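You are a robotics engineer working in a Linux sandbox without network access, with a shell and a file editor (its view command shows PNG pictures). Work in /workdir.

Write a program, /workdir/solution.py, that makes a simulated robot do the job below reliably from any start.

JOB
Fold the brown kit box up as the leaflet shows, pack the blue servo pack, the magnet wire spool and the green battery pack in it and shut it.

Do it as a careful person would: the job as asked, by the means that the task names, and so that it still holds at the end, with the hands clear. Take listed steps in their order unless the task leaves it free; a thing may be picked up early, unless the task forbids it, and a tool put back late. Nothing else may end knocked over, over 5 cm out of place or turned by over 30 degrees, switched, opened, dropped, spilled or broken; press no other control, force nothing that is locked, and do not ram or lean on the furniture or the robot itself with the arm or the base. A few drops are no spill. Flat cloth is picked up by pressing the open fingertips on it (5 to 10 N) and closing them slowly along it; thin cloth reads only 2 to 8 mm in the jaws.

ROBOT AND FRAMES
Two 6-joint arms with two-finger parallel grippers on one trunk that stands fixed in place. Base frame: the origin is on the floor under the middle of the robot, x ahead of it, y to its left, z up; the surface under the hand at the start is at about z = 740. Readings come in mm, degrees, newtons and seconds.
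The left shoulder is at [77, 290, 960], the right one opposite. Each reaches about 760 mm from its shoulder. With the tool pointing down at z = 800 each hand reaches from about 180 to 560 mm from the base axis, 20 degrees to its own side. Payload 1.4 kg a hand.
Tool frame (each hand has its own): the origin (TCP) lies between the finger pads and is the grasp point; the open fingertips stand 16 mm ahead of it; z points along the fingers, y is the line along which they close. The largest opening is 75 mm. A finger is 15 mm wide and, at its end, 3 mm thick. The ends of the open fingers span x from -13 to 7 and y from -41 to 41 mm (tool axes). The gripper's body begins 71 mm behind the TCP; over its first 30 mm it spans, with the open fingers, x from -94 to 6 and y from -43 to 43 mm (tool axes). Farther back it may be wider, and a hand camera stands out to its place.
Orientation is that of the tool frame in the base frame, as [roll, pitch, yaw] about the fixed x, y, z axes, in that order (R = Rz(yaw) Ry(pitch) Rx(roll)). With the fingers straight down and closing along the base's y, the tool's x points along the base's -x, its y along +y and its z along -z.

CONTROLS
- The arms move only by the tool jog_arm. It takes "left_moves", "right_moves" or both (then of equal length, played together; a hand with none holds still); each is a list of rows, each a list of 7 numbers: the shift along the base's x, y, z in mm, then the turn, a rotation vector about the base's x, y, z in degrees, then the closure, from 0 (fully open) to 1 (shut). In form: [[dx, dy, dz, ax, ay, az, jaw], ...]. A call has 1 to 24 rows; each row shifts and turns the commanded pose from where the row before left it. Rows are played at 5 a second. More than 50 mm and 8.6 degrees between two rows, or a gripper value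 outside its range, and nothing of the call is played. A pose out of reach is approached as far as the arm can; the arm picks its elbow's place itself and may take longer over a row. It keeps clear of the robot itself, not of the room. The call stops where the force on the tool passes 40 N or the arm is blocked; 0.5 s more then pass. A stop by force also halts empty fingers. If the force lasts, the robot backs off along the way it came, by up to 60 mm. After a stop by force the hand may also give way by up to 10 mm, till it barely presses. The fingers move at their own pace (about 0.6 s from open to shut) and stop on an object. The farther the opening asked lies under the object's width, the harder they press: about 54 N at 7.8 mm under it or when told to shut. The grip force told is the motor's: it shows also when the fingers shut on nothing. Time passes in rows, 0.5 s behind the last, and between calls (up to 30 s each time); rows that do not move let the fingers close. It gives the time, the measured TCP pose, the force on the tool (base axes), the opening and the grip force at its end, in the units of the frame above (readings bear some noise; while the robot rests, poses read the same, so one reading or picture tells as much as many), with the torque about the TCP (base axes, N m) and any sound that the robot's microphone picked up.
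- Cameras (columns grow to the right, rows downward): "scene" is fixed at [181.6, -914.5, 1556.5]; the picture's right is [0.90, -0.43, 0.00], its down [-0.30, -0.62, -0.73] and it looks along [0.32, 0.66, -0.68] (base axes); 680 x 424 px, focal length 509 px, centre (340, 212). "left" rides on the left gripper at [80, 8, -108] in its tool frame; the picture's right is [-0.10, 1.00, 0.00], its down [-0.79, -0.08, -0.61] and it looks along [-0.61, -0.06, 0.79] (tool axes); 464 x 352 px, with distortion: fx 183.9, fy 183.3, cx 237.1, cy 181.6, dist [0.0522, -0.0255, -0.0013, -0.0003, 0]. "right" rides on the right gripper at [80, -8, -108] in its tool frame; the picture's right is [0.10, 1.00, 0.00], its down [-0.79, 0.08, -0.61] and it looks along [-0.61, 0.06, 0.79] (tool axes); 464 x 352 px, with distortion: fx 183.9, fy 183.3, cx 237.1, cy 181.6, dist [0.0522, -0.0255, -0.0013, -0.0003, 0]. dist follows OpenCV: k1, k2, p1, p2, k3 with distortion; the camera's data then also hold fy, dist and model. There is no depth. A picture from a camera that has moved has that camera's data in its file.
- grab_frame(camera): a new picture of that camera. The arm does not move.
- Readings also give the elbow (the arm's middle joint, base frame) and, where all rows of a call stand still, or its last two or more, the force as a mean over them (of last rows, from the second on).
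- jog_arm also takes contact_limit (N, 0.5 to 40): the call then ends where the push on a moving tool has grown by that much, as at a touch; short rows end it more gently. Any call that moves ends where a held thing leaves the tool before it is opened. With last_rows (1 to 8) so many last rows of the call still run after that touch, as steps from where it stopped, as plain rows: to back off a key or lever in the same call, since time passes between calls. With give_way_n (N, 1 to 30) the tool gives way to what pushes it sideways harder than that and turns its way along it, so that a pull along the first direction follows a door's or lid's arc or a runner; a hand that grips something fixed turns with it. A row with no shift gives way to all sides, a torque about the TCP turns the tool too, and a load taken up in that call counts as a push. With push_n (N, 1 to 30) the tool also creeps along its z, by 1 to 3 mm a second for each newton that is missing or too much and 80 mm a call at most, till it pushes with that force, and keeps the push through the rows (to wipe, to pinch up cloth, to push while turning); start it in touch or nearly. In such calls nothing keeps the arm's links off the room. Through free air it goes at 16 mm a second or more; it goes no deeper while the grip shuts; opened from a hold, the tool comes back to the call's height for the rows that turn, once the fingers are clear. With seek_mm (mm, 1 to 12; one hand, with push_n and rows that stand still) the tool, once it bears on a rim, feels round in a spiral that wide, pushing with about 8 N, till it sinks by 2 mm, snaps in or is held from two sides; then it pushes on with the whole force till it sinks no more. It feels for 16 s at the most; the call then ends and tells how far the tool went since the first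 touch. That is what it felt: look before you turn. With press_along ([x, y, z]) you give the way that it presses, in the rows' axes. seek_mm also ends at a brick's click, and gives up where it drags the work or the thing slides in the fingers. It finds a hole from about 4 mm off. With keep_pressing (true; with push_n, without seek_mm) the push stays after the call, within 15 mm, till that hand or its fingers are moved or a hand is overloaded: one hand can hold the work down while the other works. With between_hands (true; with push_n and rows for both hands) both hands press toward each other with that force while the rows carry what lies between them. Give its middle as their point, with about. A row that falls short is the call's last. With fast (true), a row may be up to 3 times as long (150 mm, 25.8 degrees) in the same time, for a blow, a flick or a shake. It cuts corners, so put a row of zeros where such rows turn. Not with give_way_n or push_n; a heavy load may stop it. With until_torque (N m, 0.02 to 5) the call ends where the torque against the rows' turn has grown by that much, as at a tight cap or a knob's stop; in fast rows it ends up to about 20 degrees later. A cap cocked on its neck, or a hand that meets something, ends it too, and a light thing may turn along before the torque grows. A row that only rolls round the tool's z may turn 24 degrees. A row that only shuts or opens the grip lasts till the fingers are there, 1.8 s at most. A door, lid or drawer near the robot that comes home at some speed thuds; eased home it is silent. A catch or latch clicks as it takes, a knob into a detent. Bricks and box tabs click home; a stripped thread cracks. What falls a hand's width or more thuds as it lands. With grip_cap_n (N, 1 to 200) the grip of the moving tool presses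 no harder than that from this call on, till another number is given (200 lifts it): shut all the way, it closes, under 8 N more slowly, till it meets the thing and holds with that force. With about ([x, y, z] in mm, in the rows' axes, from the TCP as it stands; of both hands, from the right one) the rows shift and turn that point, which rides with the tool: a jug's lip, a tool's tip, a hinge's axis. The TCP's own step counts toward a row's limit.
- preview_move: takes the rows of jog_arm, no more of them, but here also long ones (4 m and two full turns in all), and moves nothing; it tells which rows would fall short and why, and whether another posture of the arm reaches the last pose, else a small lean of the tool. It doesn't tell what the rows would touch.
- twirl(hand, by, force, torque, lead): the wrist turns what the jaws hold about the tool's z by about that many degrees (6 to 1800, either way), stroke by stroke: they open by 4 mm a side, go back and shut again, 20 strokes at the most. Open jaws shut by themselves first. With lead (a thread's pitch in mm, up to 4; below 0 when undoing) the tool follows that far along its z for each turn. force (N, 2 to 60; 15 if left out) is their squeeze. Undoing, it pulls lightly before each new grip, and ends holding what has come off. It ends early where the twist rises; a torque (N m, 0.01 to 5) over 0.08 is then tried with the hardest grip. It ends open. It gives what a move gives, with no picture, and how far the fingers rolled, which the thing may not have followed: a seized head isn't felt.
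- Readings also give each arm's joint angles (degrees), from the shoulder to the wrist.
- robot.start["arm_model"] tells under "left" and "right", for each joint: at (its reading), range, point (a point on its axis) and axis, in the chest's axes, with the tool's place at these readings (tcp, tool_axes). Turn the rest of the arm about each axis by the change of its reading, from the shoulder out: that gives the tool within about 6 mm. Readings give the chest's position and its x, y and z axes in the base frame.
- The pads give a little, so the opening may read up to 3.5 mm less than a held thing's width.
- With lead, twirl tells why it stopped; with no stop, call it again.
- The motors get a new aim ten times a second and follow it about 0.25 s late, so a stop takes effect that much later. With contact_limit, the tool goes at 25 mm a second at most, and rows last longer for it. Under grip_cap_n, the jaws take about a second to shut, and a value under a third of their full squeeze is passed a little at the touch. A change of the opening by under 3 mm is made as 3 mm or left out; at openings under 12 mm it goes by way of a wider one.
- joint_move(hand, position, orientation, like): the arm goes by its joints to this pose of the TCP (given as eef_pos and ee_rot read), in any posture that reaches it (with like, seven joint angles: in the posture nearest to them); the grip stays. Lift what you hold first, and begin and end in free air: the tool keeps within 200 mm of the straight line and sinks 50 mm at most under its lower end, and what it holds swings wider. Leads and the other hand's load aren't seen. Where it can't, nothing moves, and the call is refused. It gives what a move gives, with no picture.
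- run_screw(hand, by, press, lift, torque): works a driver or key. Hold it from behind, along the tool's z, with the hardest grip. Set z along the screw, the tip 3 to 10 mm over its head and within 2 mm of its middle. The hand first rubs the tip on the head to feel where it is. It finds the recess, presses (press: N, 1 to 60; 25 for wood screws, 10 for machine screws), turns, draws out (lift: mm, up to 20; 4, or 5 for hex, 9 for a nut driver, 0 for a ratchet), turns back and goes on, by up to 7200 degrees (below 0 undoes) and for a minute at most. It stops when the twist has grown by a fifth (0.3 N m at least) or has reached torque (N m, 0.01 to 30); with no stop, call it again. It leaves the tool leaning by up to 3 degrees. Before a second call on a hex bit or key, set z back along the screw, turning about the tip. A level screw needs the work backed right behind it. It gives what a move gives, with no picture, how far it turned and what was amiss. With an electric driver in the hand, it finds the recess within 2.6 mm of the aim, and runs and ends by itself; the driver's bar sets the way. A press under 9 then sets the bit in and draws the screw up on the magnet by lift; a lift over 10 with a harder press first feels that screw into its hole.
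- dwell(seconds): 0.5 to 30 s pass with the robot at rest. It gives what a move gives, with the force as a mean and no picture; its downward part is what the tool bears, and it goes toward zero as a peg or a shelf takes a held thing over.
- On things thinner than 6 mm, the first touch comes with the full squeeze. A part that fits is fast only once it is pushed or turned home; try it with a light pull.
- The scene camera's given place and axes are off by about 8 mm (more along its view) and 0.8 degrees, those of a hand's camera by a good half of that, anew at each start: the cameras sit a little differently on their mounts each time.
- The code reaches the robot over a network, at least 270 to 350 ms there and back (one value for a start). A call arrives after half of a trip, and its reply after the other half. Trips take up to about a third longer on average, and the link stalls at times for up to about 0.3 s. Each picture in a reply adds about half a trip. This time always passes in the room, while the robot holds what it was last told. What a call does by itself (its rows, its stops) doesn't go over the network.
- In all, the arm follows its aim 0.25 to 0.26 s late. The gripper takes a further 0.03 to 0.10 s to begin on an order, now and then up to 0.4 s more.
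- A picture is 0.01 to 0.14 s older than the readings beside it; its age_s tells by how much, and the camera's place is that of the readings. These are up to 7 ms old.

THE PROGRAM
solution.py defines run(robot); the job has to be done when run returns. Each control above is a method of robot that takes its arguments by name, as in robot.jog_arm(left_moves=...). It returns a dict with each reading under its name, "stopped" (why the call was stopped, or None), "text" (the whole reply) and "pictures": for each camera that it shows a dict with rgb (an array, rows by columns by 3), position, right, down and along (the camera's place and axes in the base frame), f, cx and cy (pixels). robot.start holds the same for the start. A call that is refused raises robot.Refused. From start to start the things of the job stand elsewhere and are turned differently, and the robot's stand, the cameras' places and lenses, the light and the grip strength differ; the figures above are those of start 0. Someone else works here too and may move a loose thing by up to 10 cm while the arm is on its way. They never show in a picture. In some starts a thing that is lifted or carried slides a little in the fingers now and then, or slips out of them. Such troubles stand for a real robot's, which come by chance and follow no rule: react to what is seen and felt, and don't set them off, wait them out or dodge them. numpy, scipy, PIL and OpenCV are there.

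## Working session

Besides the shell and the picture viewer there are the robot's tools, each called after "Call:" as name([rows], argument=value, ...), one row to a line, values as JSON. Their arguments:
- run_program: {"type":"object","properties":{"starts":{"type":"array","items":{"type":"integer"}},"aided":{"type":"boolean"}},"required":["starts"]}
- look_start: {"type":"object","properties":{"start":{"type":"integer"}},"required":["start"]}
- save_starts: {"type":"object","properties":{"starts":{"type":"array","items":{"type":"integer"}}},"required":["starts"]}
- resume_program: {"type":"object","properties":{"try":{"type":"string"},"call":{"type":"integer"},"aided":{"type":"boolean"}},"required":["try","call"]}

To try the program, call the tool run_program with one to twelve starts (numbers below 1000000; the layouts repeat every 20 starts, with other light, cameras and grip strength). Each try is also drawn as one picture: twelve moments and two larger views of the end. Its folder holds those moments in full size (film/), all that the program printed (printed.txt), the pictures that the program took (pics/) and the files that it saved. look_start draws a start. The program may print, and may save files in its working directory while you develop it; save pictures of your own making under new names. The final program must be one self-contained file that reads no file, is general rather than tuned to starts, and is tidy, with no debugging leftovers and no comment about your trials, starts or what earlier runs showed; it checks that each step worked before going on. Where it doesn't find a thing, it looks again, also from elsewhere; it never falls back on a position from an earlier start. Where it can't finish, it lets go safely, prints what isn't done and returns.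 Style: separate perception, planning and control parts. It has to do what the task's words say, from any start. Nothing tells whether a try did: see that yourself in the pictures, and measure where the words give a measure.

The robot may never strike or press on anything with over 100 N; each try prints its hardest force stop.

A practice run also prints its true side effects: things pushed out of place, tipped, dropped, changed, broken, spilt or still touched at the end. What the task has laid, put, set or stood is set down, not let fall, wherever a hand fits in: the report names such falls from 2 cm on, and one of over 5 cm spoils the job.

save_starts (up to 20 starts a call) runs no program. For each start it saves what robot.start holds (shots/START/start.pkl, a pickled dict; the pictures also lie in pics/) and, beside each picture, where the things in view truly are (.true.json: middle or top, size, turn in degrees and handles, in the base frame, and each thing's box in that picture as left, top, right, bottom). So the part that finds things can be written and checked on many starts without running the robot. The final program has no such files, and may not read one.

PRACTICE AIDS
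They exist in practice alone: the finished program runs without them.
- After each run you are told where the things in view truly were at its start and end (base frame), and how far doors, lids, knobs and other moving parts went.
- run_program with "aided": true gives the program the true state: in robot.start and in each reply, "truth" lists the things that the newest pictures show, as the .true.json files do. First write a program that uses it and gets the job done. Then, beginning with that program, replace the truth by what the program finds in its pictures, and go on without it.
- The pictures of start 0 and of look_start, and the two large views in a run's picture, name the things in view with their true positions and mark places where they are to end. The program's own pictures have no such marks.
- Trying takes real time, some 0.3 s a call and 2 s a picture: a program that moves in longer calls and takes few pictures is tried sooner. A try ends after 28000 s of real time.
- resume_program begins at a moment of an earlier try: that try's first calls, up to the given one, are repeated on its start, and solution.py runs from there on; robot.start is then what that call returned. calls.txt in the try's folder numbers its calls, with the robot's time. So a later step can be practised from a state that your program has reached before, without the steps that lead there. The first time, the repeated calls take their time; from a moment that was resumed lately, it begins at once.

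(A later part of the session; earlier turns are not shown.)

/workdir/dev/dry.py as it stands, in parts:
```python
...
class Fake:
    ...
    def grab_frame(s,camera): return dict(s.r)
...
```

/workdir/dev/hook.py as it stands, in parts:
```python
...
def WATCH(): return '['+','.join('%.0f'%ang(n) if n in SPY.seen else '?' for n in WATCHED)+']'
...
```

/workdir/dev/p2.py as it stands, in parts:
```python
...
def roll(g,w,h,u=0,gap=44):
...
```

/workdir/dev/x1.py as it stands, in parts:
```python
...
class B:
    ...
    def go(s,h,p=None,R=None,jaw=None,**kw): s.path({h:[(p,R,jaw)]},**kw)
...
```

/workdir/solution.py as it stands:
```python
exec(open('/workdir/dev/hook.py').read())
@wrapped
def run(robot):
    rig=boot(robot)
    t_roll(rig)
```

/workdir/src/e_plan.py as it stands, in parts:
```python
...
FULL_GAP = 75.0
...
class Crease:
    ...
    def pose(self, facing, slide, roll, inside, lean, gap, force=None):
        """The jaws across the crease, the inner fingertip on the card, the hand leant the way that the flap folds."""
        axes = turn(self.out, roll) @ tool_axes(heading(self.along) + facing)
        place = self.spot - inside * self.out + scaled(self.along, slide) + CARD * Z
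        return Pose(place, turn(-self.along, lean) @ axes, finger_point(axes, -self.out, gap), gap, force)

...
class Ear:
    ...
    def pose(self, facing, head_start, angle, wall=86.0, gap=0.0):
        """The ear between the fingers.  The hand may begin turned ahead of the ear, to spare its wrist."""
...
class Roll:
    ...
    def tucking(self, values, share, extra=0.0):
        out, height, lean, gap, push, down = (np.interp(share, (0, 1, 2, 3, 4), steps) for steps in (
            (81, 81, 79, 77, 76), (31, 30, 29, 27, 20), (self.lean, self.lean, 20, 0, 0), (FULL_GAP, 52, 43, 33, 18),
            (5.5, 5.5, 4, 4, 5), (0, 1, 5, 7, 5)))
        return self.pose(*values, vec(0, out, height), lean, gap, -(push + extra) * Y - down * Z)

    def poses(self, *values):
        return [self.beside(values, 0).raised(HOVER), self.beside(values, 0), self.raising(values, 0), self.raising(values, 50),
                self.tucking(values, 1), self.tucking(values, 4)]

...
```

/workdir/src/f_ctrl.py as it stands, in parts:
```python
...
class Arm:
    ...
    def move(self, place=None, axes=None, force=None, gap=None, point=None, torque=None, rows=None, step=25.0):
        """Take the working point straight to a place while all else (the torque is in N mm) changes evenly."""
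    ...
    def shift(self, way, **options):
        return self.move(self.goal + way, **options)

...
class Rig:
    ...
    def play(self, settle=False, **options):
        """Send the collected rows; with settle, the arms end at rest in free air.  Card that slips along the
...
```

```bash
cd /workdir; cat src/g_job.py; cat dev/hook.py
```

```text
# =====================================================================================================
# The steps of the job
# =====================================================================================================

FAR_SIDE = Crease("far side", vec(84, 0, 0), X, 49.5, 45, 149, 8, 26)
NEAR_SIDE = Crease("near side", vec(-84, 0, 0), -X, 49.5, 45, 149, 8, 26)
FAR_WING = Crease("far wing", vec(79.5, -208, 0), X, 41.5, 18, 162, 8, 16)
NEAR_WING = Crease("near wing", vec(-79.5, -208, 0), -X, 41.5, 18, 162, 8, 16)
FLAP = Crease("flap", vec(0, -262.7, 0), -Y, 40, 35, 168, 8, 16)
TOP = Crease("wall top", vec(0, 123.7, 0), Y, 52.3, 12, 155, 6, 14)
EARS = [Ear("far front ear", 1, 1), Ear("near front ear", -1, 1), Ear("far back ear", 1, -1), Ear("near back ear", -1, -1)]
PRESS = 20.0
SLOW = False


def lifting_path(c, inside, start, steep):
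    """Angles, leans and openings that lift a flap between a planted fingertip and the other finger's pad, with its
    edge sticking to the pad, until the hand can lean no farther or the flap stands steep to the jaws."""
    angle = np.arange(start, 170.0)
    x, z = inside + c.length * cos(angle), c.length * sin(angle)
    gap = np.sqrt(np.maximum(x * x + z * z - z[0] ** 2, 1))
    lean = np.degrees(np.arctan2(z, x) - np.arctan2(z[0], gap))
    count = max(np.argmax((lean > 45) | (angle - lean > steep)), 1)
    return angle[:count], lean[:count], gap[:count]


def bending_path(c, inside, start, first_lean):
    """The same for pushing a steep flap over by closing the jaws."""
    angle = np.linspace(start, c.overfold, 40)
    lean = np.linspace(first_lean, 42, 40)
    between = angle - lean
    on_pad = inside * cos(lean) + c.length * cos(between) + CARD * sin(between)
    on_tip = (inside * sin(angle) + CARD) / np.maximum(sin(between), 0.3)
    return angle, lean, np.minimum.accumulate(np.where(between < 90, on_pad, on_tip))


def in_rows(path):
    """A path's values at even steps that the hand can follow."""
    _, leans, gaps = path
    way = np.cumsum(np.maximum(np.diff(leans, prepend=leans[0]) / 4, -np.diff(gaps, prepend=gaps[0]) / 4))
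    return [[np.interp(step, way, values) for values in path] for step in np.linspace(0, way[-1], int(way[-1]) + 2)[1:]]


class Hands:
    """What the hands can do with the card."""

    def __init__(self, rig):
        self.rig = rig

    def press_down(self, hand, pose):
        arm = self.rig[hand]
        self.rig.travel(arm, pose.raised(HOVER))
        arm.move(pose.place + 22 * Z).move(pose.place, step=10).move(force=pose.push)
        self.rig.play()
        return arm

    def withdraw(self, *arms):
        for arm in arms:
            arm.move(force=ZERO, torque=ZERO).shift(max(HOVER - arm.goal[2], 10) * Z)
            self.rig.play()

    def pinch_up(self, c, stance, start, bend):
        """One stroke on a flap that stands at the angle start; with bend it is pushed right over."""
        rig, arm = self.rig, self.rig[stance.hand]
        reach = max(c.length * cos(start), 0) + CARD * sin(start)
        inside = 10 if start < 8 else min(FULL_GAP - 8 - reach, c.length + 4, 38 if c is TOP else 99)
        lifting = lifting_path(c, inside, start, 55 if bend else 70)
        angle, lean, gap = (values[0] for values in lifting)
        at = lambda lean, gap, force=None: c.pose(*stance.values, inside, lean, gap, force)
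        wide = min(inside + reach + 10, FULL_GAP)
        flat = start < 8
        landing = at(-2 * flat, wide)
        arm.go(landing.raised(max(arm.goal[2], 20))).go(landing.raised(15)).go(landing, step=7).wait(1)
        arm.move(force=-PRESS * Z - 3 * c.out, torque=5 * flat * wide * c.along)
        arm.jaws(gap - 6).move(point=at(0, gap).point, rows=4)
        rig.play(grip_cap_n=16)
        slope = np.degrees(np.arcsin(arm.attitude[2, 1])) * np.sign(arm.attitude[:, 1] @ c.out)
        DEV(c.panel, 'start %.0f inside %.0f found %.1f slope %.0f to %.0f/%.0f' % (start, inside, arm.width - gap, slope, lifting[0][-1], lifting[1][-1]), WATCH())
        arm.move(torque=-330 * c.along, rows=1)
        for k, (angle, lean, gap) in enumerate(in_rows(lifting)):
            arm.go(at(lean + slope * (1 - lean / 60), gap, -PRESS * Z - 3 * c.out), gap=max(gap - 12, 0), rows=1)
            if SLOW and k % 3 == 2: rig.play(grip_cap_n=c.light_grip); DEV('      %.0f/%.0f w%.0f/%.0f' % (angle, lean, arm.width, gap), WATCH())
        arm.wait(1)
        rig.play(grip_cap_n=c.light_grip)
        DEV('   lifted', 'w%.0f/%.0f' % (arm.width, gap), WATCH())
        if bend:
            for angle, lean, gap in in_rows(bending_path(c, inside, angle, lean)):
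                arm.go(at(lean + slope * (1 - lean / 60), gap, -PRESS * Z - 3 * c.out), gap=min(gap - 2, arm.gap), rows=1)
            arm.wait(8)
            rig.play(grip_cap_n=c.firm_grip)
            DEV('   bent', 'w%.0f/%.0f' % (arm.width, gap), rig.reading[arm.hand + '_finger_force'], WATCH())
        rest = 0.62 * (angle - 13)
        gap = min(inside + max(c.length * cos(rest), 0) + 12, FULL_GAP)
        arm.go(at(lean * 0.8, max(arm.width + 7, gap - 15), -9 * Z), torque=ZERO, rows=3)
        arm.go(at(6, gap).raised(8), rows=5).go(at(0, gap).raised(HOVER))
        rig.play(settle=True, grip_cap_n=200)

    def fold_ear(self, ear, stance, wall, start):
        rig, arm = self.rig, self.rig[stance.hand]
        head_start = float(stance.values[1])
        fork = 22 + 0.45 * (head_start - start)
        at = lambda angle, wall=86.0, gap=0.0: ear.pose(*stance.values, angle, wall, gap)
        above = at(start, 88, fork)
        above.place = at(start, wall).place + ear.side * 2 * X
        arm.go(above.raised(60)).go(above, step=14)
        arm.go(at((start + head_start) / 2, 86, fork / 3), rows=2).go(at(head_start), rows=2).wait(2)
        rig.play(grip_cap_n=25)
        DEV(ear.panel, arm, WATCH())
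        for angle in np.linspace(head_start, EAR_OVERFOLD, int((EAR_OVERFOLD - head_start) / 7.5) + 2)[1:]:
            arm.go(at(angle), rows=1)
        arm.wait(4)
        rig.play()
        DEV('   over', arm, WATCH())
        for angle in np.linspace(EAR_OVERFOLD, 86, 9)[1:]:
            arm.go(at(angle), rows=1)
        arm.go(at(84, 85, 26), rows=2).go(at(84, 87, 26).raised(HOVER - 5))
        rig.play(grip_cap_n=200)
        DEV('   done', WATCH())

    def roll_over(self, stance, start):
        rig, arm, roll, values = self.rig, self.rig[stance.hand], Roll(), stance.values
        first = roll.raising(values, start)
        beside = roll.beside(values, start)
        arm.go(beside.raised(max(beside.place[2], 25))).move(first.place + 10 * Y, step=8).go(first, force=-4 * Y - 2 * Z, rows=3)
        rig.play()
        DEV('roll', arm, WATCH())
        extra, angle = 0.0, start
        for aim in (45, 65, 80, 80):
            for angle in np.linspace(angle, aim, int(abs(aim - angle) / 6) + 2)[1:]:
                arm.go(roll.raising(values, angle, extra), rows=1)
            rig.play()
            extra += np.clip(0.15 * (arm.goal - arm.tip) @ roll.crease.normal(angle), -1.5, 1.5)
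            DEV('%.0f extra %.1f' % (angle, extra), arm, WATCH())
        rig.robot.grab_frame(camera=arm.hand)
        for share, rows in ((1, 4), (1.5, 3), (2, 3), (2.5, 3), (3, 3), (3.5, 3), (4, 3)):
            arm.go(roll.tucking(values, share, extra), rows=rows)
            rig.play(grip_cap_n=200); DEV(share, arm, rig.reading[arm.hand + '_finger_force'], WATCH())
            if share == 3: rig.robot.grab_frame(camera=arm.hand)
        for gap in (13, 9, 0):
            last = roll.tucking(values, 4)
            arm.move(gap=gap, point=finger_point(last.axes, Y, max(gap, 9)), force=-5 * Y - 3 * Z, rows=2)
            rig.play(); DEV('gap', gap, arm, rig.reading[arm.hand + '_finger_force'], WATCH())
        rig.robot.grab_frame(camera=arm.hand)
        arm.move(force=-6 * Y - 15 * Z, rows=3)
        rig.play(); DEV('down', arm, WATCH())
        arm.move(force=ZERO, rows=2).move(gap=24, rows=3).shift(60 * Z)
        rig.play(); DEV('released', WATCH())
"""development wrapper: builds the program from src/, logs, and offers the truth"""
import sys,glob,pickle,time
exec(''.join(open(f).read() for f in sorted(glob.glob('/workdir/src/*.py'))))
np.set_printoptions(precision=1,suppress=True,linewidth=220)
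NAMES={'':'base','left side':'fs','right side':'ns','left front ear':'ffe','right front ear':'nfe','left back ear':'fbe','right back ear':'nbe','front wall':'fw','wall top':'wt','inner wall':'iw','back wall':'bw','lid':'lid','lid flap':'flap','left lid wing':'fwing','right lid wing':'nwing','inside':'inside'}
class Spy:
    def __init__(s,robot,strict=True):
        s.robot=robot; s.start=robot.start; s.Refused=robot.Refused; s.T={}; s.log=[]; s.n=0; s.strict=strict; s.take('start',{},robot.start)
    def take(s,k,kw,r):
        s.seen={NAMES.get(t['name'].replace('brown kit box','').strip(),t['name']):t for t in r.get('truth',[])}; s.T.update(s.seen); s.log.append((k,kw,r)); s.time=r.get('time_s')
        ex=[(a,v) for a,v in r.items() if not any(a.endswith(x) for x in ['_pos','_rot','_force','_torque','_width',' angles','_elbow','position','axes',' force']) and a not in ('text','truth','pictures','time_s','arm_model','stopped') and v is not None and 'joints allow' not in a and 'so far' not in a]
        if ex and k in('jog_arm','joint_move','dwell'): print(s.n,'NOTE',str(ex)[:330])
        return r
    def __getattr__(s,k):
        def f(**kw):
            s.n+=1; return s.take(k,kw,getattr(s.robot,k)(**kw))
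        return f
    def state(s):
        b=s.T.get('base'); 
        return ('B(%.0f,%.0f,%.0f)%.0f/%.0f '%(*b['centre'],wrap(b['yaw']+180),b['tilt']) if b else '')+' '.join('%s=%.0f'%(k,t['now']) for k,t in s.seen.items() if 'now' in t and abs(t['now'])>0.9)
SPY=None
def DEV(*a):
    o=['%s g%s e%s F%s w%.0f'%(x.hand[0],x.goal,x.tip-x.goal,x.felt,x.width) if isinstance(x,Arm) else x for x in a]
    print(SPY.n,*o,SPY.state()[:22] if any(str(x).startswith('[') for x in o) else SPY.state())
def wrapped(f):
    def run(robot):
        global SPY
        sys.stdout=open('out.txt','w',buffering=1); SPY=Spy(robot)
        try: f(SPY)
        except (Stopped,Failed) as e: print('ABORT',repr(e)[:300])
        finally:
            print('end',SPY.time); pickle.dump(SPY.log,open('log.pkl','wb'))
    return run
CORR={'left':vec(1,6,-1),'right':vec(1,1,-3)}
def true_frame(rig,cam='scene'):
    if cam and rig: rig.robot.grab_frame(camera=cam)
    b=SPY.T['base']; f=Frame(vec(*b['centre'][:2],740),wrap(b['yaw']+180))
    for h in CORR if rig else (): rig[h].frame=Frame(f.origin-CORR[h],f.yaw)
    return f
def desc(*st):
    return ' | '.join('%s %s room%.0f'%(s.hand[0],vec(*s.values),s.room) for s in st)
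KEY={'far side':'fs','near side':'ns','far wing':'fwing','near wing':'nwing','flap':'flap','front':'fw','wall top':'wt','far front ear':'ffe','near front ear':'nfe','far back ear':'fbe','near back ear':'nbe'}
WATCHED=[]
def ang(n): return SPY.T[n]['now'] if n in SPY.T else 0.
def WATCH(): return '['+','.join('%.0f'%ang(n) if n in SPY.seen else '?' for n in WATCHED)+']'
def boot(robot):
    rig=Rig(robot)
    for a in rig.arms.values(): a.unsure=True
    rig.rest(rig['left'],rig['right']); true_frame(rig); return rig
def LOOK(arm,*keys):
    arm.rig.robot.grab_frame(camera=arm.hand); f=true_frame(None); arm.frame=Frame(f.origin-CORR[arm.hand],f.yaw); WATCHED[:]=keys
def t_crease(rig,c,blocks=(),enough=72,n=6):
    H=Hands(rig); st=c.plan(true_frame(rig,None),blocks); print(c.panel,desc(st)); arm=rig[st.hand]
    k=KEY[c.panel]; keys=[k]+['iw']*(c is TOP)+[k[0]+'fe']*('side' in c.panel)
    rig.travel(arm,c.poses(*st.values)[0])
    for i in range(n):
        LOOK(arm,*keys); a=max(ang(k)+0.88*ang('iw')*(c is TOP),0)
        if a>=enough: break
        H.pinch_up(c,st,a,a>(46 if c is TOP else 38))
    DEV('creased',WATCH()); rig.rest(arm); true_frame(rig)
WALLS=[(82,97,-130,130,48),(-97,-82,-130,130,48)]
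def t_ears(rig,ears,hand,hold,blocks):
    H=Hands(rig); f=true_frame(rig,None); sts=[e.plan(f,hand) for e in ears]; h=hold.plan(f,sts,blocks); print('ears',desc(*sts,h))
    holder=H.press_down(h.hand,hold.poses(*h.values)[1]); arm=rig[hand]
    for e,st in zip(ears,sts):
        k=KEY[e.panel]; rig.travel(arm,e.pose(*st.values,0,88,30).raised(HOVER-5)); LOOK(arm,k,k[0]+'s'); H.fold_ear(e,st,ang(k[0]+'s') or 82,ang(k))
    rig.rest(arm); H.withdraw(holder); rig.rest(holder); true_frame(rig)
def why(st,frame,poses,blocks=(),avoid=None):
    for pose in poses(*st.values):
        hand=st.hand; tcp=pose.place-pose.axes@pose.point
        q,room=solve_joints(hand,frame.to_base(tcp),frame.axes@pose.axes); aim=q+deflection(hand,q,frame.to_base(pose.place),frame.axes@pose.push)
        balls=ball_centres(hand,np.stack([aim,q])); fingers=tcp+apply(pose.axes,finger_outline(pose.gap))
        print('   q',q.round(0),'reach %.0f aimj %.0f'%(room+10,joint_room(aim)),'shelf',room_to_shelf(balls).round(0),'lead %.0f'%norm(tcp_pose(hand,aim)[0]-frame.to_base(tcp)),
          'fing %.0f balls %.0f'%(room_to_blocks(fingers,0,blocks),room_to_blocks(frame.from_base(balls[1][BEHIND_FINGERS]),BALLS[BEHIND_FINGERS,4],blocks)),
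          '' if avoid is None else np.array([min(room_between(o,other).min() for o in balls) for other in avoid]).round(0))
BOXWALLS=[(82,95,-80,80,48),(-95,-82,-80,80,48),(25,95,-88,-70,56),(-95,-25,-88,-70,56)]
def t_roll(rig):
    H=Hands(rig); f=true_frame(rig,None); st=Roll().plan(f); hold=Hold(vec(0,-30,0),(25,12),20); h=hold.plan(f,[st],BOXWALLS); print('roll',desc(st,h))
    holder=H.press_down(h.hand,hold.poses(*h.values)[1]); arm=rig[st.hand]
    rig.travel(arm,Roll().poses(*st.values)[0]); LOOK(arm,'fw','wt','iw','ffe','nfe','fs','ns'); H.roll_over(st,ang('fw'))
    rig.rest(arm); H.withdraw(holder); rig.rest(holder); true_frame(rig); DEV('rolled')

def t_all_ears(rig):
    t_ears(rig,EARS[:2],'left',Hold(vec(0,-165,0),(35,30),12),WALLS+[(-95,-75,-256,-128,42),(75,95,-256,-128,42),(-75,75,-270,-258,42)])
    t_ears(rig,EARS[2:],'right',Hold(vec(0,130,0),(40,25),12),[(-97,97,60,85,55)])
EARBLOCKS=[(-92,-25,62,85,53),(25,92,62,85,53),(82,92,-75,75,48),(-92,-82,-75,75,48)]
```

```bash
cd /workdir; cat runs/048_start15/out.txt; ls runs/048_start15/pics | head -40; cat dev/tips.py; cat dev/sheet.py; cat dev/dry.py
```

```text
roll l [ 0.   0.1 -0.3] room24 | r [  0.  -10.8  10.2 -63.1 -11.5 -11.3] room16
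10 roll l g[  0.1 126.5   0.7] e[-2.  -0.2 -1. ] F[0.6 4.6 1.2] w75 [2,61,17,78,81,81,81] B(373,68,741)-2/0 iw=1
11 45 extra 1.5 l g[ 0.1 99.3 20.6] e[-1.4 13.  -6. ] F[-0.8  6.4 -3.7] w75 [29,61,17,78,81,81,81] B(373,68,741)-2/0 iw=1
12 65 extra 2.3 l g[ 0.1 88.8 28.9] e[-1.4  5.3 -0.8] F[ 0.4  7.2 -2.2] w75 [57,61,17,81,82,79,81] B(373,68,741)-2/0 iw=1
13 80 extra 2.2 l g[ 0.1 81.2 31.6] e[-1.1 -0.6  0.7] F[ 0.5  6.2 -1.5] w75 [82,59,16,96,93,78,79] B(373,68,741)-2/0 iw=1
14 80 extra 2.0 l g[ 0.1 81.2 31.6] e[-1.4 -1.2  0.8] F[ 0.1  4.9 -2.2] w75 [84,58,16,98,95,78,80] B(373,68,741)-2/0 iw=1
16 1 l g[ 0.1 81.  30. ] e[-1.2 -5.6  5.1] F[-1.2  4.6  3.6] w52 1.3 [93,54,15,108,107,80,81] B(373,68,741)-3/0 wt=5
17 1.5 l g[ 0.1 80.  29.5] e[-0.3 -5.5  6.3] F[1.5 6.3 2.1] w47 4.2 [93,54,24,109,108,81,81] B(373,68,741)-3/0 wt=5
18 2 l g[ 0.1 79.  29. ] e[-0.6 -4.7  9. ] F[-3.4  7.8  9.4] w43 2.1 [92,53,32,109,108,82,82] B(373,67,741)-3/0 wt=5
19 2.5 l g[ 0.1 78.  28. ] e[-0.3 -5.  14.2] F[-4.4  8.6 12.2] w40 8.5 [92,55,36,109,108,84,84] B(373,67,741)-3/0 wt=5
20 3 l g[ 0.1 77.  27. ] e[-0.3 -5.6 18.6] F[-3.2  8.5 15.8] w37 19.5 [92,46,53,107,107,85,85] B(373,67,741)-3/0 wt=4
22 3.5 l g[ 0.1 76.5 23.5] e[ 0.2 -4.2 21.8] F[ 1.8  5.4 20.4] w29 18.3 [91,40,68,105,104,86,86] B(373,67,741)-3/0 wt=4
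23 4 l g[ 0.1 76.  20. ] e[-0.2 -1.6  4.5] F[-1.1  4.4  9.8] w19 6.1 [90,92,67,90,91,90,90] B(373,67,741)-3/0 wt=9
24 gap 13 l g[ 0.1 76.  20. ] e[ 0.1 -2.7  5. ] F[1.4 4.  6.6] w16 31.4 [90,85,78,90,90,89,89] B(373,67,741)-3/0 wt=8
25 gap 9 l g[ 0.1 76.  20. ] e[ 0.3 -3.9  5.6] F[3.9 3.  5.1] w15 52.1 [90,79,86,90,90,89,89] B(373,67,741)-3/0 wt=7
26 gap 0 l g[ 0.1 76.  20. ] e[ 0.4 -3.7  5.6] F[3.9 2.5 5.5] w15 52.2 [90,78,88,90,90,89,89] B(373,67,741)-3/0 wt=7
28 down l g[ 0.1 76.  20. ] e[-0.2 -3.8  4.2] F[ 3.7  4.  16.5] w14 [90,76,91,90,90,89,89] B(373,67,741)-3/0 wt=7
29 released [53,65,48,84,84,86,86] B(373,67,741)-3/0 iw=4
33 rolled B(373,67,741)-3/0 flap=90 wt=65 iw=48 nfe=84 fw=53 nwing=71
end None
388_scene.json
388_scene.png
393_scene.json
393_scene.png
397_left.json
397_left.png
403_left.json
403_left.png
409_left.json
409_left.png
415_left.json
415_left.png
422_scene.json
422_scene.png
"""tips.py run a b hand : both fingertips in the true box frame"""
import sys,pickle,glob
exec(open('/workdir/dev/hook.py').read())
n=int(sys.argv[1]); d=sorted(glob.glob('/workdir/runs/*'))[-1] if n==0 else glob.glob('/workdir/runs/%03d_*'%n)[-1]
L=pickle.load(open(d+'/log.pkl','rb')); h=sys.argv[4]; T={}
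for i,(k,kw,r) in enumerate(L):
    T.update({NAMES.get(t['name'].replace('brown kit box','').strip(),t['name']):t for t in r.get('truth',[])})
    if int(sys.argv[2])<=i<=int(sys.argv[3]) and h+'_eef_pos' in r:
        b=T['base']; f=Frame(vec(*b['centre'][:2],740)-CORR[h],wrap(b['yaw']+180))
        A=Rotation.from_euler('xyz',r[h+'_ee_rot'],degrees=True).as_matrix(); w=r[h+'_gripper_width']; p=vec(*r[h+'_eef_pos'])
        a,c=[f.from_base(p+A@(FINGERTIP+s*w/2*Y)) for s in (-1,1)]
        print(i,'t%.1f'%r['time_s'],a,c,'w%.1f'%w,'lean %.1f pitch %.1f'%(np.degrees(np.arcsin(A[2,1])),np.degrees(np.arcsin(A[2,0]))),'F',f.axes.T@vec(*r[h+'_contact_force']),r[h+'_finger_force'],' '.join('%s=%.0f'%(x,T[x]['now']) for x in sys.argv[5:]))
import cv2, numpy as np, glob, sys, os
def last(): return sorted(glob.glob('/workdir/runs/*'))[-1]
def sheet(run,cams='left,right,scene',i0=0,i1=999,cols=4,out='/workdir/view/a.png',crop=(90,60,400,320),w=464):
    ims=[]
    for p in sorted(glob.glob(run+'/pics/*.png')):
        n,c=os.path.basename(p)[:-4].split('_')
        if c not in cams or int(n)==0: continue
        im=cv2.imread(p)
        im=im[crop[1]:crop[3],crop[0]:crop[2]] if c=='scene' else im[::-1,::-1]
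        im=cv2.resize(im,(w,w*352//464),interpolation=cv2.INTER_CUBIC)
        cv2.putText(im,n+c[0],(5,20),0,.6,(0,255,255),2); ims.append(im)
    ims=ims[i0:i1]
    while len(ims)%cols: ims.append(np.zeros_like(ims[0]))
    cv2.imwrite(out,np.vstack([np.hstack(ims[i:i+cols]) for i in range(0,len(ims),cols)]))
if __name__=='__main__':
    kw=eval('dict('+(sys.argv[1] if len(sys.argv)>1 else '')+')')
    run=kw.pop('run',None); run=last() if run is None else glob.glob('/workdir/runs/%03d_*'%run if isinstance(run,int) else '/workdir/runs/'+run)[0]
    sheet(run,**kw)
"""dry run of solution.py on an ideal fake robot: catches exceptions and unreachable poses"""
import sys,pickle,runpy,os,numpy as np
sys.path.insert(0,'/workdir/dev')
from x1 import *
class Fake:
    class Refused(Exception): pass
    def __init__(s,i):
        s.start=pickle.load(open(f'/workdir/shots/{i}/start.pkl','rb')); s.r={k:v for k,v in s.start.items()}
        from lay import layout
        s.r['truth']=s.start['truth']=list(layout(i).values()); s.r['stopped']=None
        s.r={k:v for k,v in s.r.items() if k!='arm_model'}
    def jog_arm(s,left_moves=None,right_moves=None,**kw):
        for h,m in (('left',left_moves),('right',right_moves)):
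            for row in m or []:
                s.r[h+'_eef_pos']=list(np.add(s.r[h+'_eef_pos'],row[:3])); s.r[h+'_ee_rot']=list(Ro.from_matrix(vr(row[3:6])@eul(s.r[h+'_ee_rot'])).as_euler('xyz',degrees=True)); s.r[h+'_gripper_width']=75*(1-row[6])
        return dict(s.r)
    def joint_move(s,hand,position,orientation): s.r[hand+'_eef_pos']=position; s.r[hand+'_ee_rot']=orientation; return dict(s.r)
    def grab_frame(s,camera): return dict(s.r)
    def dwell(s,seconds): return dict(s.r)
os.makedirs('/tmp/dry',exist_ok=True); os.chdir('/tmp/dry'); so=sys.stdout
runpy.run_path('/workdir/solution.py')['run'](Fake(15)); sys.stdout=so
L=open('out.txt').read().splitlines(); print(len(L),'lines'); print('\n'.join([l for l in L if 'UNREACH' in l][:8]))
```

```bash
cd /workdir; python dev/sheet.py "run=48,cams='left',cols=2,w=800"
```

```text
(no output)
```

View /workdir/view/a.png

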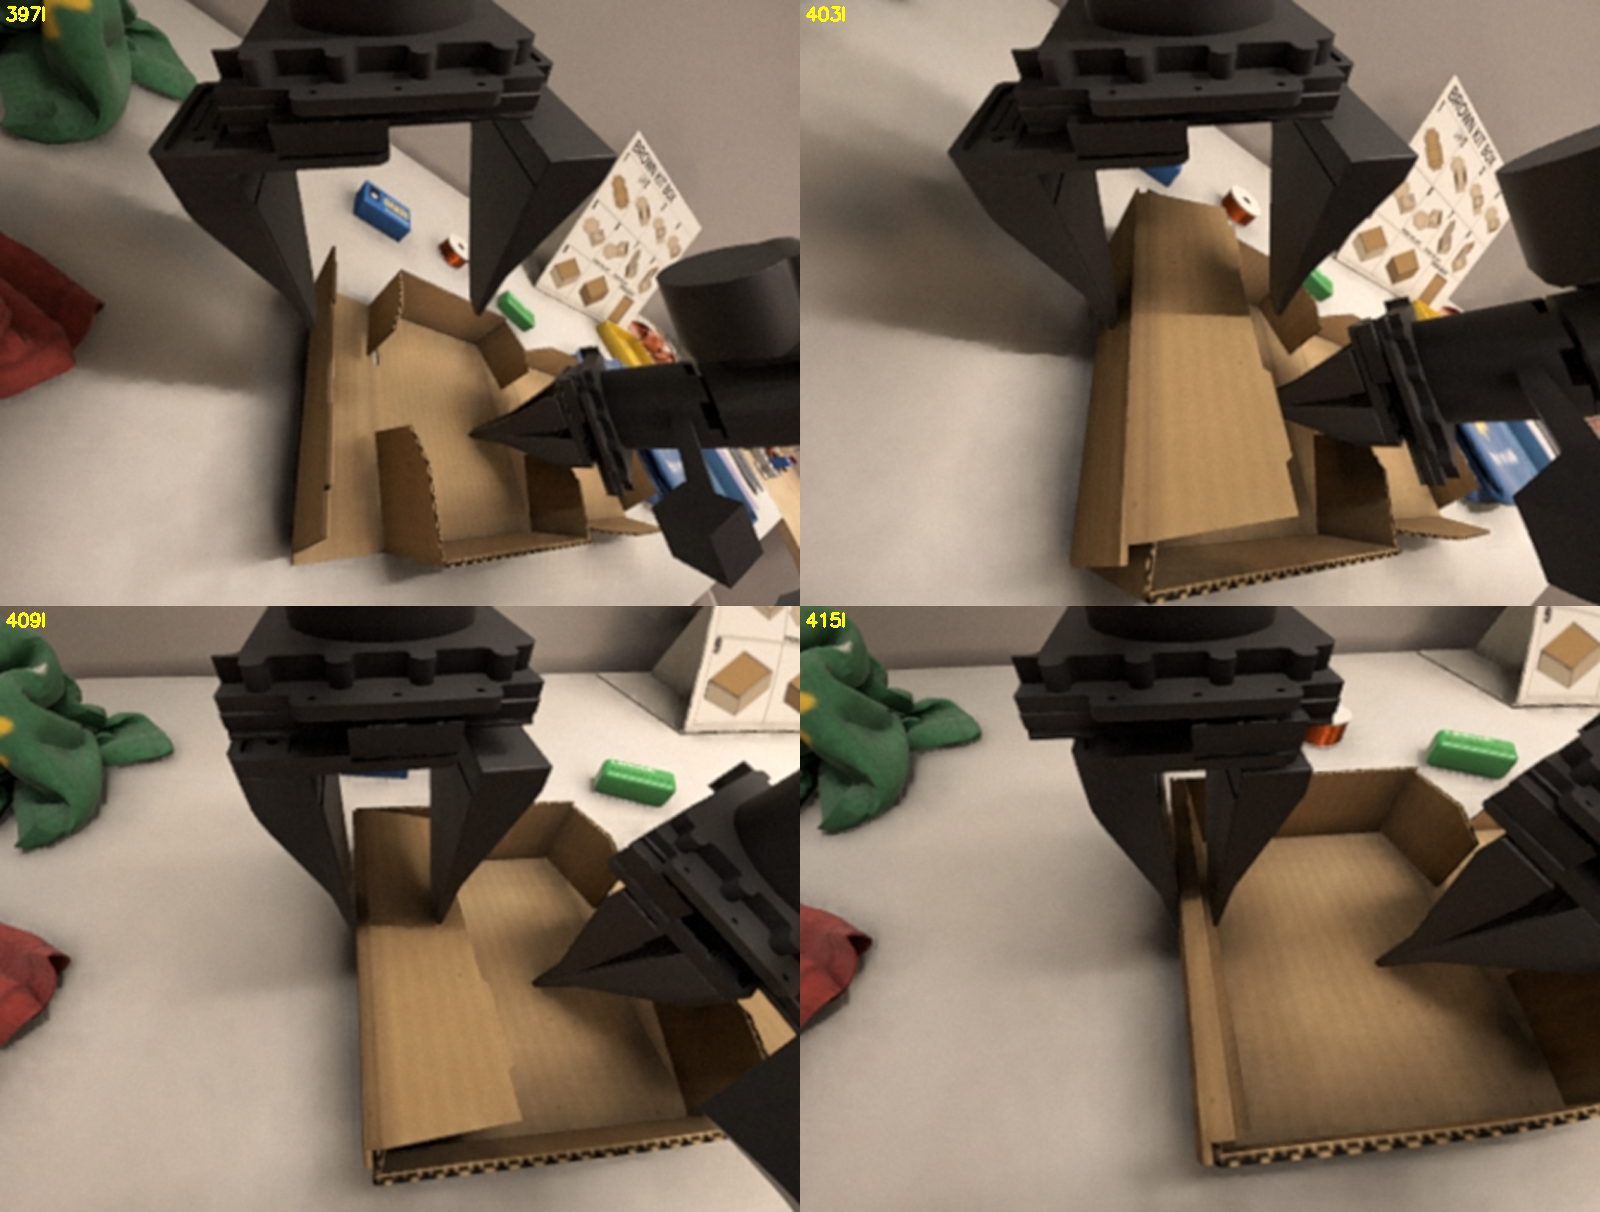

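```bash
cd /workdir; python dev/tips.py 48 9 29 left fw wt iw ffe nfe; python - <<'E'
import pickle
L=pickle.load(open('/workdir/runs/048_start15/log.pkl','rb'))
for t in L[28][2]['truth']: print(t)
print(L[28][2]['text'][:1500])
E
```

```text
10 t738.7 [-2.2 67.5 46. ] [ -2.  126.2  -0.2] w74.8 lean -38.2 pitch -0.2 F [0.6 4.6 1.2] 1.8 fw=2 wt=61 iw=17 ffe=78 nfe=81
11 t741.2 [-0.8 51.  57.8] [ -1.3 112.3  14.6] w75.0 lean -35.2 pitch -0.1 F [-0.8  6.4 -3.7] 1.8 fw=29 wt=61 iw=17 ffe=78 nfe=81
12 t742.9 [-0.6 33.9 72.7] [-1.3 94.1 28.1] w75.0 lean -36.5 pitch 0.3 F [ 0.4  7.2 -2.2] 2.1 fw=57 wt=61 iw=17 ffe=81 nfe=82
13 t744.3 [-0.2 21.2 77.9] [-1.  80.6 32.3] w74.9 lean -37.5 pitch 0.4 F [ 0.5  6.2 -1.5] 2.0 fw=82 wt=59 iw=16 ffe=96 nfe=93
14 t745.4 [-0.5 20.6 78. ] [-1.3 80.  32.4] w74.9 lean -37.5 pitch 0.4 F [ 0.1  4.9 -2.2] 1.9 fw=84 wt=58 iw=16 ffe=98 nfe=95
16 t747.5 [-1.5 34.7 67.7] [-2.4 75.5 35. ] w52.3 lean -38.7 pitch 0.2 F [-1.2  4.5  3.6] 1.3 fw=93 wt=54 iw=15 ffe=108 nfe=107
17 t749.5 [-0.8 33.8 60. ] [-1.5 74.3 35.9] w47.2 lean -30.8 pitch 0.1 F [1.4 6.3 2.1] 4.2 fw=93 wt=54 iw=24 ffe=109 nfe=108
18 t751.5 [-1.  35.5 54.6] [-1.9 75.5 37.9] w43.4 lean -22.7 pitch 0.5 F [-3.5  7.7  9.4] 2.1 fw=92 wt=53 iw=32 ffe=109 nfe=108
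19 t752.9 [-0.9 36.3 51.1] [-1.6 74.7 42. ] w39.5 lean -13.2 pitch 0.4 F [-4.5  8.5 12.2] 8.5 fw=92 wt=55 iw=36 ffe=109 nfe=108
20 t754.4 [-1.1 37.4 47.6] [-1.6 74.4 45.5] w37.1 lean -3.2 pitch 0.6 F [-3.3  8.4 15.8] 19.5 fw=92 wt=46 iw=53 ffe=107 nfe=107
22 t756.4 [-0.6 46.  45.9] [-1.  75.  45.3] w29.0 lean -1.3 pitch 0.2 F [ 1.7  5.4 20.4] 18.3 fw=91 wt=40 iw=68 ffe=105 nfe=104
23 t758.3 [-1.1 57.  24.6] [-1.5 75.6 24.5] w18.6 lean -0.4 pitch -0.3 F [-1.1  4.3  9.8] 6.1 fw=90 wt=92 iw=67 ffe=90 nfe=91
24 t760.2 [-0.8 59.6 25.2] [-1.2 76.1 25. ] w16.5 lean -0.5 pitch -0.2 F [1.3 4.1 6.6] 31.4 fw=90 wt=85 iw=78 ffe=90 nfe=90
25 t761.5 [-0.7 61.1 25.8] [-1.  76.1 25.5] w15.0 lean -1.2 pitch -0.2 F [3.8 3.1 5.1] 52.1 fw=90 wt=79 iw=86 ffe=90 nfe=90
26 t762.8 [-0.6 61.5 25.8] [-0.9 76.  25.5] w14.6 lean -1.2 pitch -0.2 F [3.9 2.6 5.5] 52.2 fw=90 wt=78 iw=88 ffe=90 nfe=90
28 t764.8 [-1.2 61.7 24.4] [-1.5 75.6 24.1] w13.9 lean -1.3 pitch -0.2 F [ 3.6  4.1 16.5] 52.1 fw=90 wt=76 iw=91 ffe=90 nfe=90
29 t767.3 [ 1.5 62.2 81.8] [ 1.1 85.9 81.7] w23.7 lean -0.3 pitch -0.5 F [ 0.  -0.3 -2.3] 0.0 fw=53 wt=65 iw=48 ffe=84 nfe=84
{'name': 'brown kit box', 'centre': [373.0, 67.0, 741.0], 'size': [168.0, 149.0, 3.0], 'yaw': 177.0, 'tilt': 0, 'foot_top_z': [740.0, 743.0]}
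{'name': 'blue servo pack', 'centre': [599.0, 108.0, 752.0], 'size': [66.0, 44.0, 24.0], 'yaw': 80.0, 'tilt': 0, 'foot_top_z': [740.0, 764.0]}
{'name': 'brown kit box inside', 'top': [373.0, 66.0, 743.0], 'size': [141.0, 112.0], 'yaw': 177.0}
{'name': 'magnet wire spool', 'centre': [598.0, -19.0, 751.0], 'size': [48.0, 48.0, 23.0], 'yaw': 16.0, 'tilt': 0, 'foot_top_z': [740.0, 763.0]}
{'name': 'green battery pack', 'centre': [530.0, -125.0, 751.0], 'size': [60.0, 32.0, 22.0], 'yaw': -122.0, 'tilt': 0, 'foot_top_z': [740.0, 762.0]}
{'name': 'brown kit box wall top', 'centre': [376.0, 138.0, 791.0], 'moves': 'turns', 'axis': [1.0, -0.04, 0.0], 'pivot': [376.0, 141.0, 790.0], 'now': 76.1, 'shut_open': [90.0, 0.0]}
{'name': 'brown kit box inner wall', 'centre': [376.0, 130.0, 768.0], 'handles': [[376.0, 126.0, 753.0]], 'moves': 'turns', 'axis': [1.0, -0.04, 0.0], 'pivot': [376.0, 135.0, 792.0], 'now': 91.1, 'shut_open': [90.0, 0.0]}
{'name': 'brown kit box front wall', 'centre': [376.0, 142.0, 766.0], 'moves': 'turns', 'axis': [1.0, -0.04, 0.0], 'pivot': [376.0, 142.0, 741.0], 'now': 90.5, 'shut_open': [90.0, 0.0]}
{'name': 'brown kit box left front ear', 'centre': [432.0, 136.0, 767.0], 'handles': [[409.0, 137.0, 757.0]], 'moves': 'turns', 'axis': [0.02, 0.0, 1.0], 'pivot': [461.0, 135.0, 767.0], 'now': 90.0, 'shut_open': [90.0, 0.0]}
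{'name': 'brown kit box right front ear', 'centre': [321.0, 141.0, 767.0], 'handles': [[344.0, 140.0, 763.0]], 'moves': 'turns', 'axis': [0.02, 0.0, -1.0], 'pivot': [292.0, 142.0, 767.0], 'now': 90.0, 'shut_open': [90.0, 0.0]}
{'name': 'brown kit box right back ear', 'centre': [312.0, -7.0, 766.0], 'handles': [[332.0, -12.0, 763.0]], 'moves': 'turns', 'axis': [-0.02, 0.0, 1.0], 'pivot': [285.0, 0.0, 767.0], 'now': 77.8, 'shut_open': [90.0, 0.0]}
{'name': 'brown kit box back wall', 'centre': [369.0, -32.0, 741.0], 'moves': 'turns', 'axis': [-1.0, 0.04, 0.0], 'pivot': [370.0, -7.0, 741.0], 'now': 0.2, 'shut_open': [90.0, 0.0]}
{'name': 'brown kit box right side', 'centre': [289.0, 71.0, 766.0], 'moves': 'turns', 'axis': [0.04, 1.0, 0.0], 'pivot': [289.0, 71.0, 741.0], 'now': 88.8, 'shut_open': [90.0, 0.0]}
{'name': 'brown kit box left back ear', 'centre': [427.0, -11.0, 766.0], 'handles': [[406.0, -13.0, 757.0]], 'moves': 'turns', 'axis': [-0.02, 0.0, -1.0], 'pivot': [454.0, -8.0, 767.0], 'now': 80.6, 'shut_open': [90.0, 0.0]}
{'name': 'brown kit box left side', 'centre': [458.0, 63.0, 766.0], 'moves': 'turns', 'axis': [-0.04, -1.0, 0.0], 'pivot': [457.0, 64.0, 741.0], 'now': 88.8, 'shut_open': [90.0, 0.0]}
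{'name': 'brown kit box lid', 'centre': [364.0, -126.0, 742.0], 'moves': 'turns', 'axis': [-1.0, 0.04, 0.0], 'pivot': [368.0, -56.0, 742.0], 'now': -0.2, 'shut_open': [90.0, 0.0]}
time_s: 764.8
left_eef_pos: [378.2, 129.9, 781.3]
left_ee_rot: [-178.7, 0.2, 178.1]
left_contact_force: [3.8, 3.9, 16.5]
left_ft_torque: [-0.37, 0.21, -0.03]
left_gripper_width: 13.9
left_finger_force: 52.1
left_joint angles: [24.9, 39.7, 0.0, 98.1, 41.5, 88.9, 23.0]
left_elbow: [231.0, 220.9, 1163.0]
right_eef_pos: [350.5, 35.4, 755.7]
right_ee_rot: [166.2, -4.2, 115.9]
right_contact_force: [-2.0, -2.8, 23.7]
right_ft_torque: [-0.1, -0.1, -0.06]
right_gripper_width: 0.0
right_finger_force: 39.9
right_joint angles: [43.8, 39.9, 0.0, 108.6, 17.1, 90.3, 108.4]
right_elbow: [197.2, -168.9, 1163.0]
left joints allow a turn about the tool's z of: [60.0, -80.0]
chest position: [-0.5, -0.1, 960.1]
chest axes: [[1.0, 0.0, 0.0005], [0.0, 1.0, 0.0], [-0.0005, 0.0, 1.0]]
```

```bash
cd /workdir; python - <<'E'
import re
p='src/e_plan.py'; s=open(p).read()
old=s[s.index("        out, height, lean, gap, push, down = (np.interp(share"):s.index("        return self.pose(*values, vec(0, out, height)")]
new='''        out, height, lean, gap, push, down = (np.interp(share, range(7), steps) for steps in (
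            (84, 83, 81, 78, 76.5, 76, 76), (31, 30, 29, 27, 20, 10, 9), (self.lean, self.lean, 20, 0, 0, 0, 10),
            (FULL_GAP, 54, 46, 35, 26, 24, 9), (5, 4, 3, 3, 3, 2, 0), (0, 1, 5, 7, 5, 2, 0)))
'''
s=s.replace(old,new).replace("self.tucking(values, 1), self.tucking(values, 4)]","self.tucking(values, 1), self.tucking(values, 5)]")
open(p,'w').write(s)
p='src/g_job.py'; s=open(p).read()
s=s.replace("for aim in (45, 65, 80, 80):","for aim in (45, 62, 74):")
old=s[s.index("        for share, rows in ((1, 4)"):]
new='''        for share, rows in ((1, 4), (1.5, 3), (2, 3), (2.5, 3), (3, 3), (3.5, 3), (4, 3), (5, 3), (5.3, 2), (5.6, 2), (6, 2)):
            arm.go(roll.tucking(values, share, extra * (share < 4)), rows=rows)
            rig.play(grip_cap_n=200); DEV(share, arm, rig.reading[arm.hand + '_finger_force'], WATCH())
        arm.move(gap=0, rows=2)
        rig.play(); DEV('shut', arm, rig.reading[arm.hand + '_finger_force'], WATCH())
        rig.robot.grab_frame(camera=arm.hand)
        arm.go(roll.tucking(values, 5), gap=0, point=arm.point, rows=3)
        rig.play(); DEV('upright', arm, WATCH())
        arm.move(force=ZERO, rows=2).move(gap=24, rows=3).shift(60 * Z)
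        rig.play(); DEV('released', WATCH())
'''
s=s.replace(old,new); open(p,'w').write(s)
E
python dev/dry.py; tail -3 /tmp/dry/out.txt
```

```text
21 lines

29 released [-0,-0,0,?,-0,?,-0] B(370,62,741)1/0 
33 rolled B(370,62,741)1/0 
end 0.0
```

Call:
resume_program(try="046_start15", call=326, aided=true)

```text
start 15: the program ran to its end; ended at 779 s after 34 calls; force stops 0; side effects: none; picture: runs/049_start15/film.png
truly, at the start (base frame, mm): brown kit box middle [370.0, 62.0, 741.0], turned -179.0 degrees; blue servo pack middle [599.0, 108.0, 752.0], turned 80.0 degrees; brown kit box inside top [370.0, 60.0, 743.0], turned -179.0 degrees; magnet wire spool middle [598.0, -19.0, 751.0], turned 16.0 degrees; green battery pack middle [564.0, -115.0, 751.0], turned -117.0 degrees; brown kit box right lid wing middle [276.0, -137.0, 741.0], turned to 0.0 degrees (shut 90.0, open 0.0); brown kit box right front ear middle [259.0, 160.0, 741.0], turned to -0.0 degrees (shut 90.0, open 0.0); brown kit box front wall middle [368.0, 161.0, 741.0], turned to -0.0 degrees (shut 90.0, open 0.0); brown kit box lid middle [374.0, -132.0, 741.0], turned to 0.0 degrees (shut 90.0, open 0.0); brown kit box wall top middle [367.0, 189.0, 741.0], turned to -0.0 degrees (shut 90.0, open 0.0); brown kit box right side middle [261.0, 59.0, 741.0], turned to -0.0 degrees (shut 90.0, open 0.0); brown kit box right back ear middle [264.0, -39.0, 741.0], turned to 0.0 degrees (shut 90.0, open 0.0); brown kit box inner wall middle [367.0, 216.0, 741.0], turned to 0.0 degrees (shut 90.0, open 0.0); brown kit box back wall middle [372.0, -38.0, 741.0], turned to -0.0 degrees (shut 90.0, open 0.0); brown kit box lid flap middle [376.0, -221.0, 741.0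], turned to 0.0 degrees (shut 90.0, open 0.0); brown kit box left lid wing middle [472.0, -133.0, 741.0], turned to 0.0 degrees (shut 90.0, open 0.0)
truly, at the end (base frame, mm): brown kit box middle [373.0, 62.0, 742.0], turned 177.0 degrees; blue servo pack middle [599.0, 108.0, 752.0], turned 80.0 degrees; brown kit box inside top [373.0, 60.0, 743.0], turned 177.0 degrees; magnet wire spool middle [598.0, -19.0, 751.0], turned 16.0 degrees; green battery pack middle [530.0, -125.0, 751.0], turned -122.0 degrees; red t-shirt middle [345.0, 402.0, 775.0], its own corners (two of the hem, then the upper outer ends) [[300.0, 396.0, 743.0], [340.0, 389.0, 741.0], [391.0, 329.0, 741.0], [325.0, 503.0, 741.0]], the middle of its top edge [399.0, 416.0, 747.0], 20% lying open; folded blue t-shirt middle [398.0, -350.0, 771.0], turned -89.0 degrees; brown kit box lid flap middle [361.0, -200.0, 762.0], turned to 90.5 degrees (shut 90.0, open 0.0); folded blue t-shirt middle [400.0, -338.0, 750.0], turned -91.0 degrees; brown kit box right front ear middle [321.0, 136.0, 767.0], turned to 89.6 degrees (shut 90.0, open 0.0); brown kit box wall top middle [377.0, 133.0, 791.0], turned to 81.0 degrees (shut 90.0, open 0.0); brown kit box front wall middle [377.0, 137.0, 766.0], turned to 89.5 degrees (shut 90.0, open 0.0); brown kit box inner wall middle [376.0, 129.0, 767.0], turned to 98.1 degrees (shut 90.0, open 0.0); brown kit box right lid wing middle [279.0, -130.0, 759.0], turned to 71.0 degrees (shut 90.0, open 0.0); brown kit box lid middle [364.0, -131.0, 742.0], turned to 0.0 degrees (shut 90.0, open 0.0); brown kit box left lid wing middle [447.0, -138.0, 760.0], turned to 78.5 degrees (shut 90.0, open 0.0)
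truly, parts that move: brown kit box right lid wing turns from 90 (shut) to 0 (open) degrees: 0 at the start, 0 to 71 on the way, 71 at the end; brown kit box right front ear turns from 90 (shut) to 0 (open) degrees: -0 at the start, -0 to 106.3 on the way, 89.6 at the end; brown kit box front wall turns from 90 (shut) to 0 (open) degrees: -0 at the start, -0 to 92.3 on the way, 89.5 at the end; brown kit box lid turns from 90 (shut) to 0 (open) degrees: 0 at the start, -0.2 to 0 on the way, 0 at the end; brown kit box wall top turns from 90 (shut) to 0 (open) degrees: -0 at the start, -0 to 97.4 on the way, 81 at the end; brown kit box right side turns from 90 (shut) to 0 (open) degrees: -0 at the start, -0 to 90 on the way, 88.7 at the end; brown kit box right back ear turns from 90 (shut) to 0 (open) degrees: 0 at the start, 0 to 77.8 on the way, 77.7 at the end; brown kit box inner wall turns from 90 (shut) to 0 (open) degrees: 0 at the start, 0 to 109 on the way, 98.1 at the end
```

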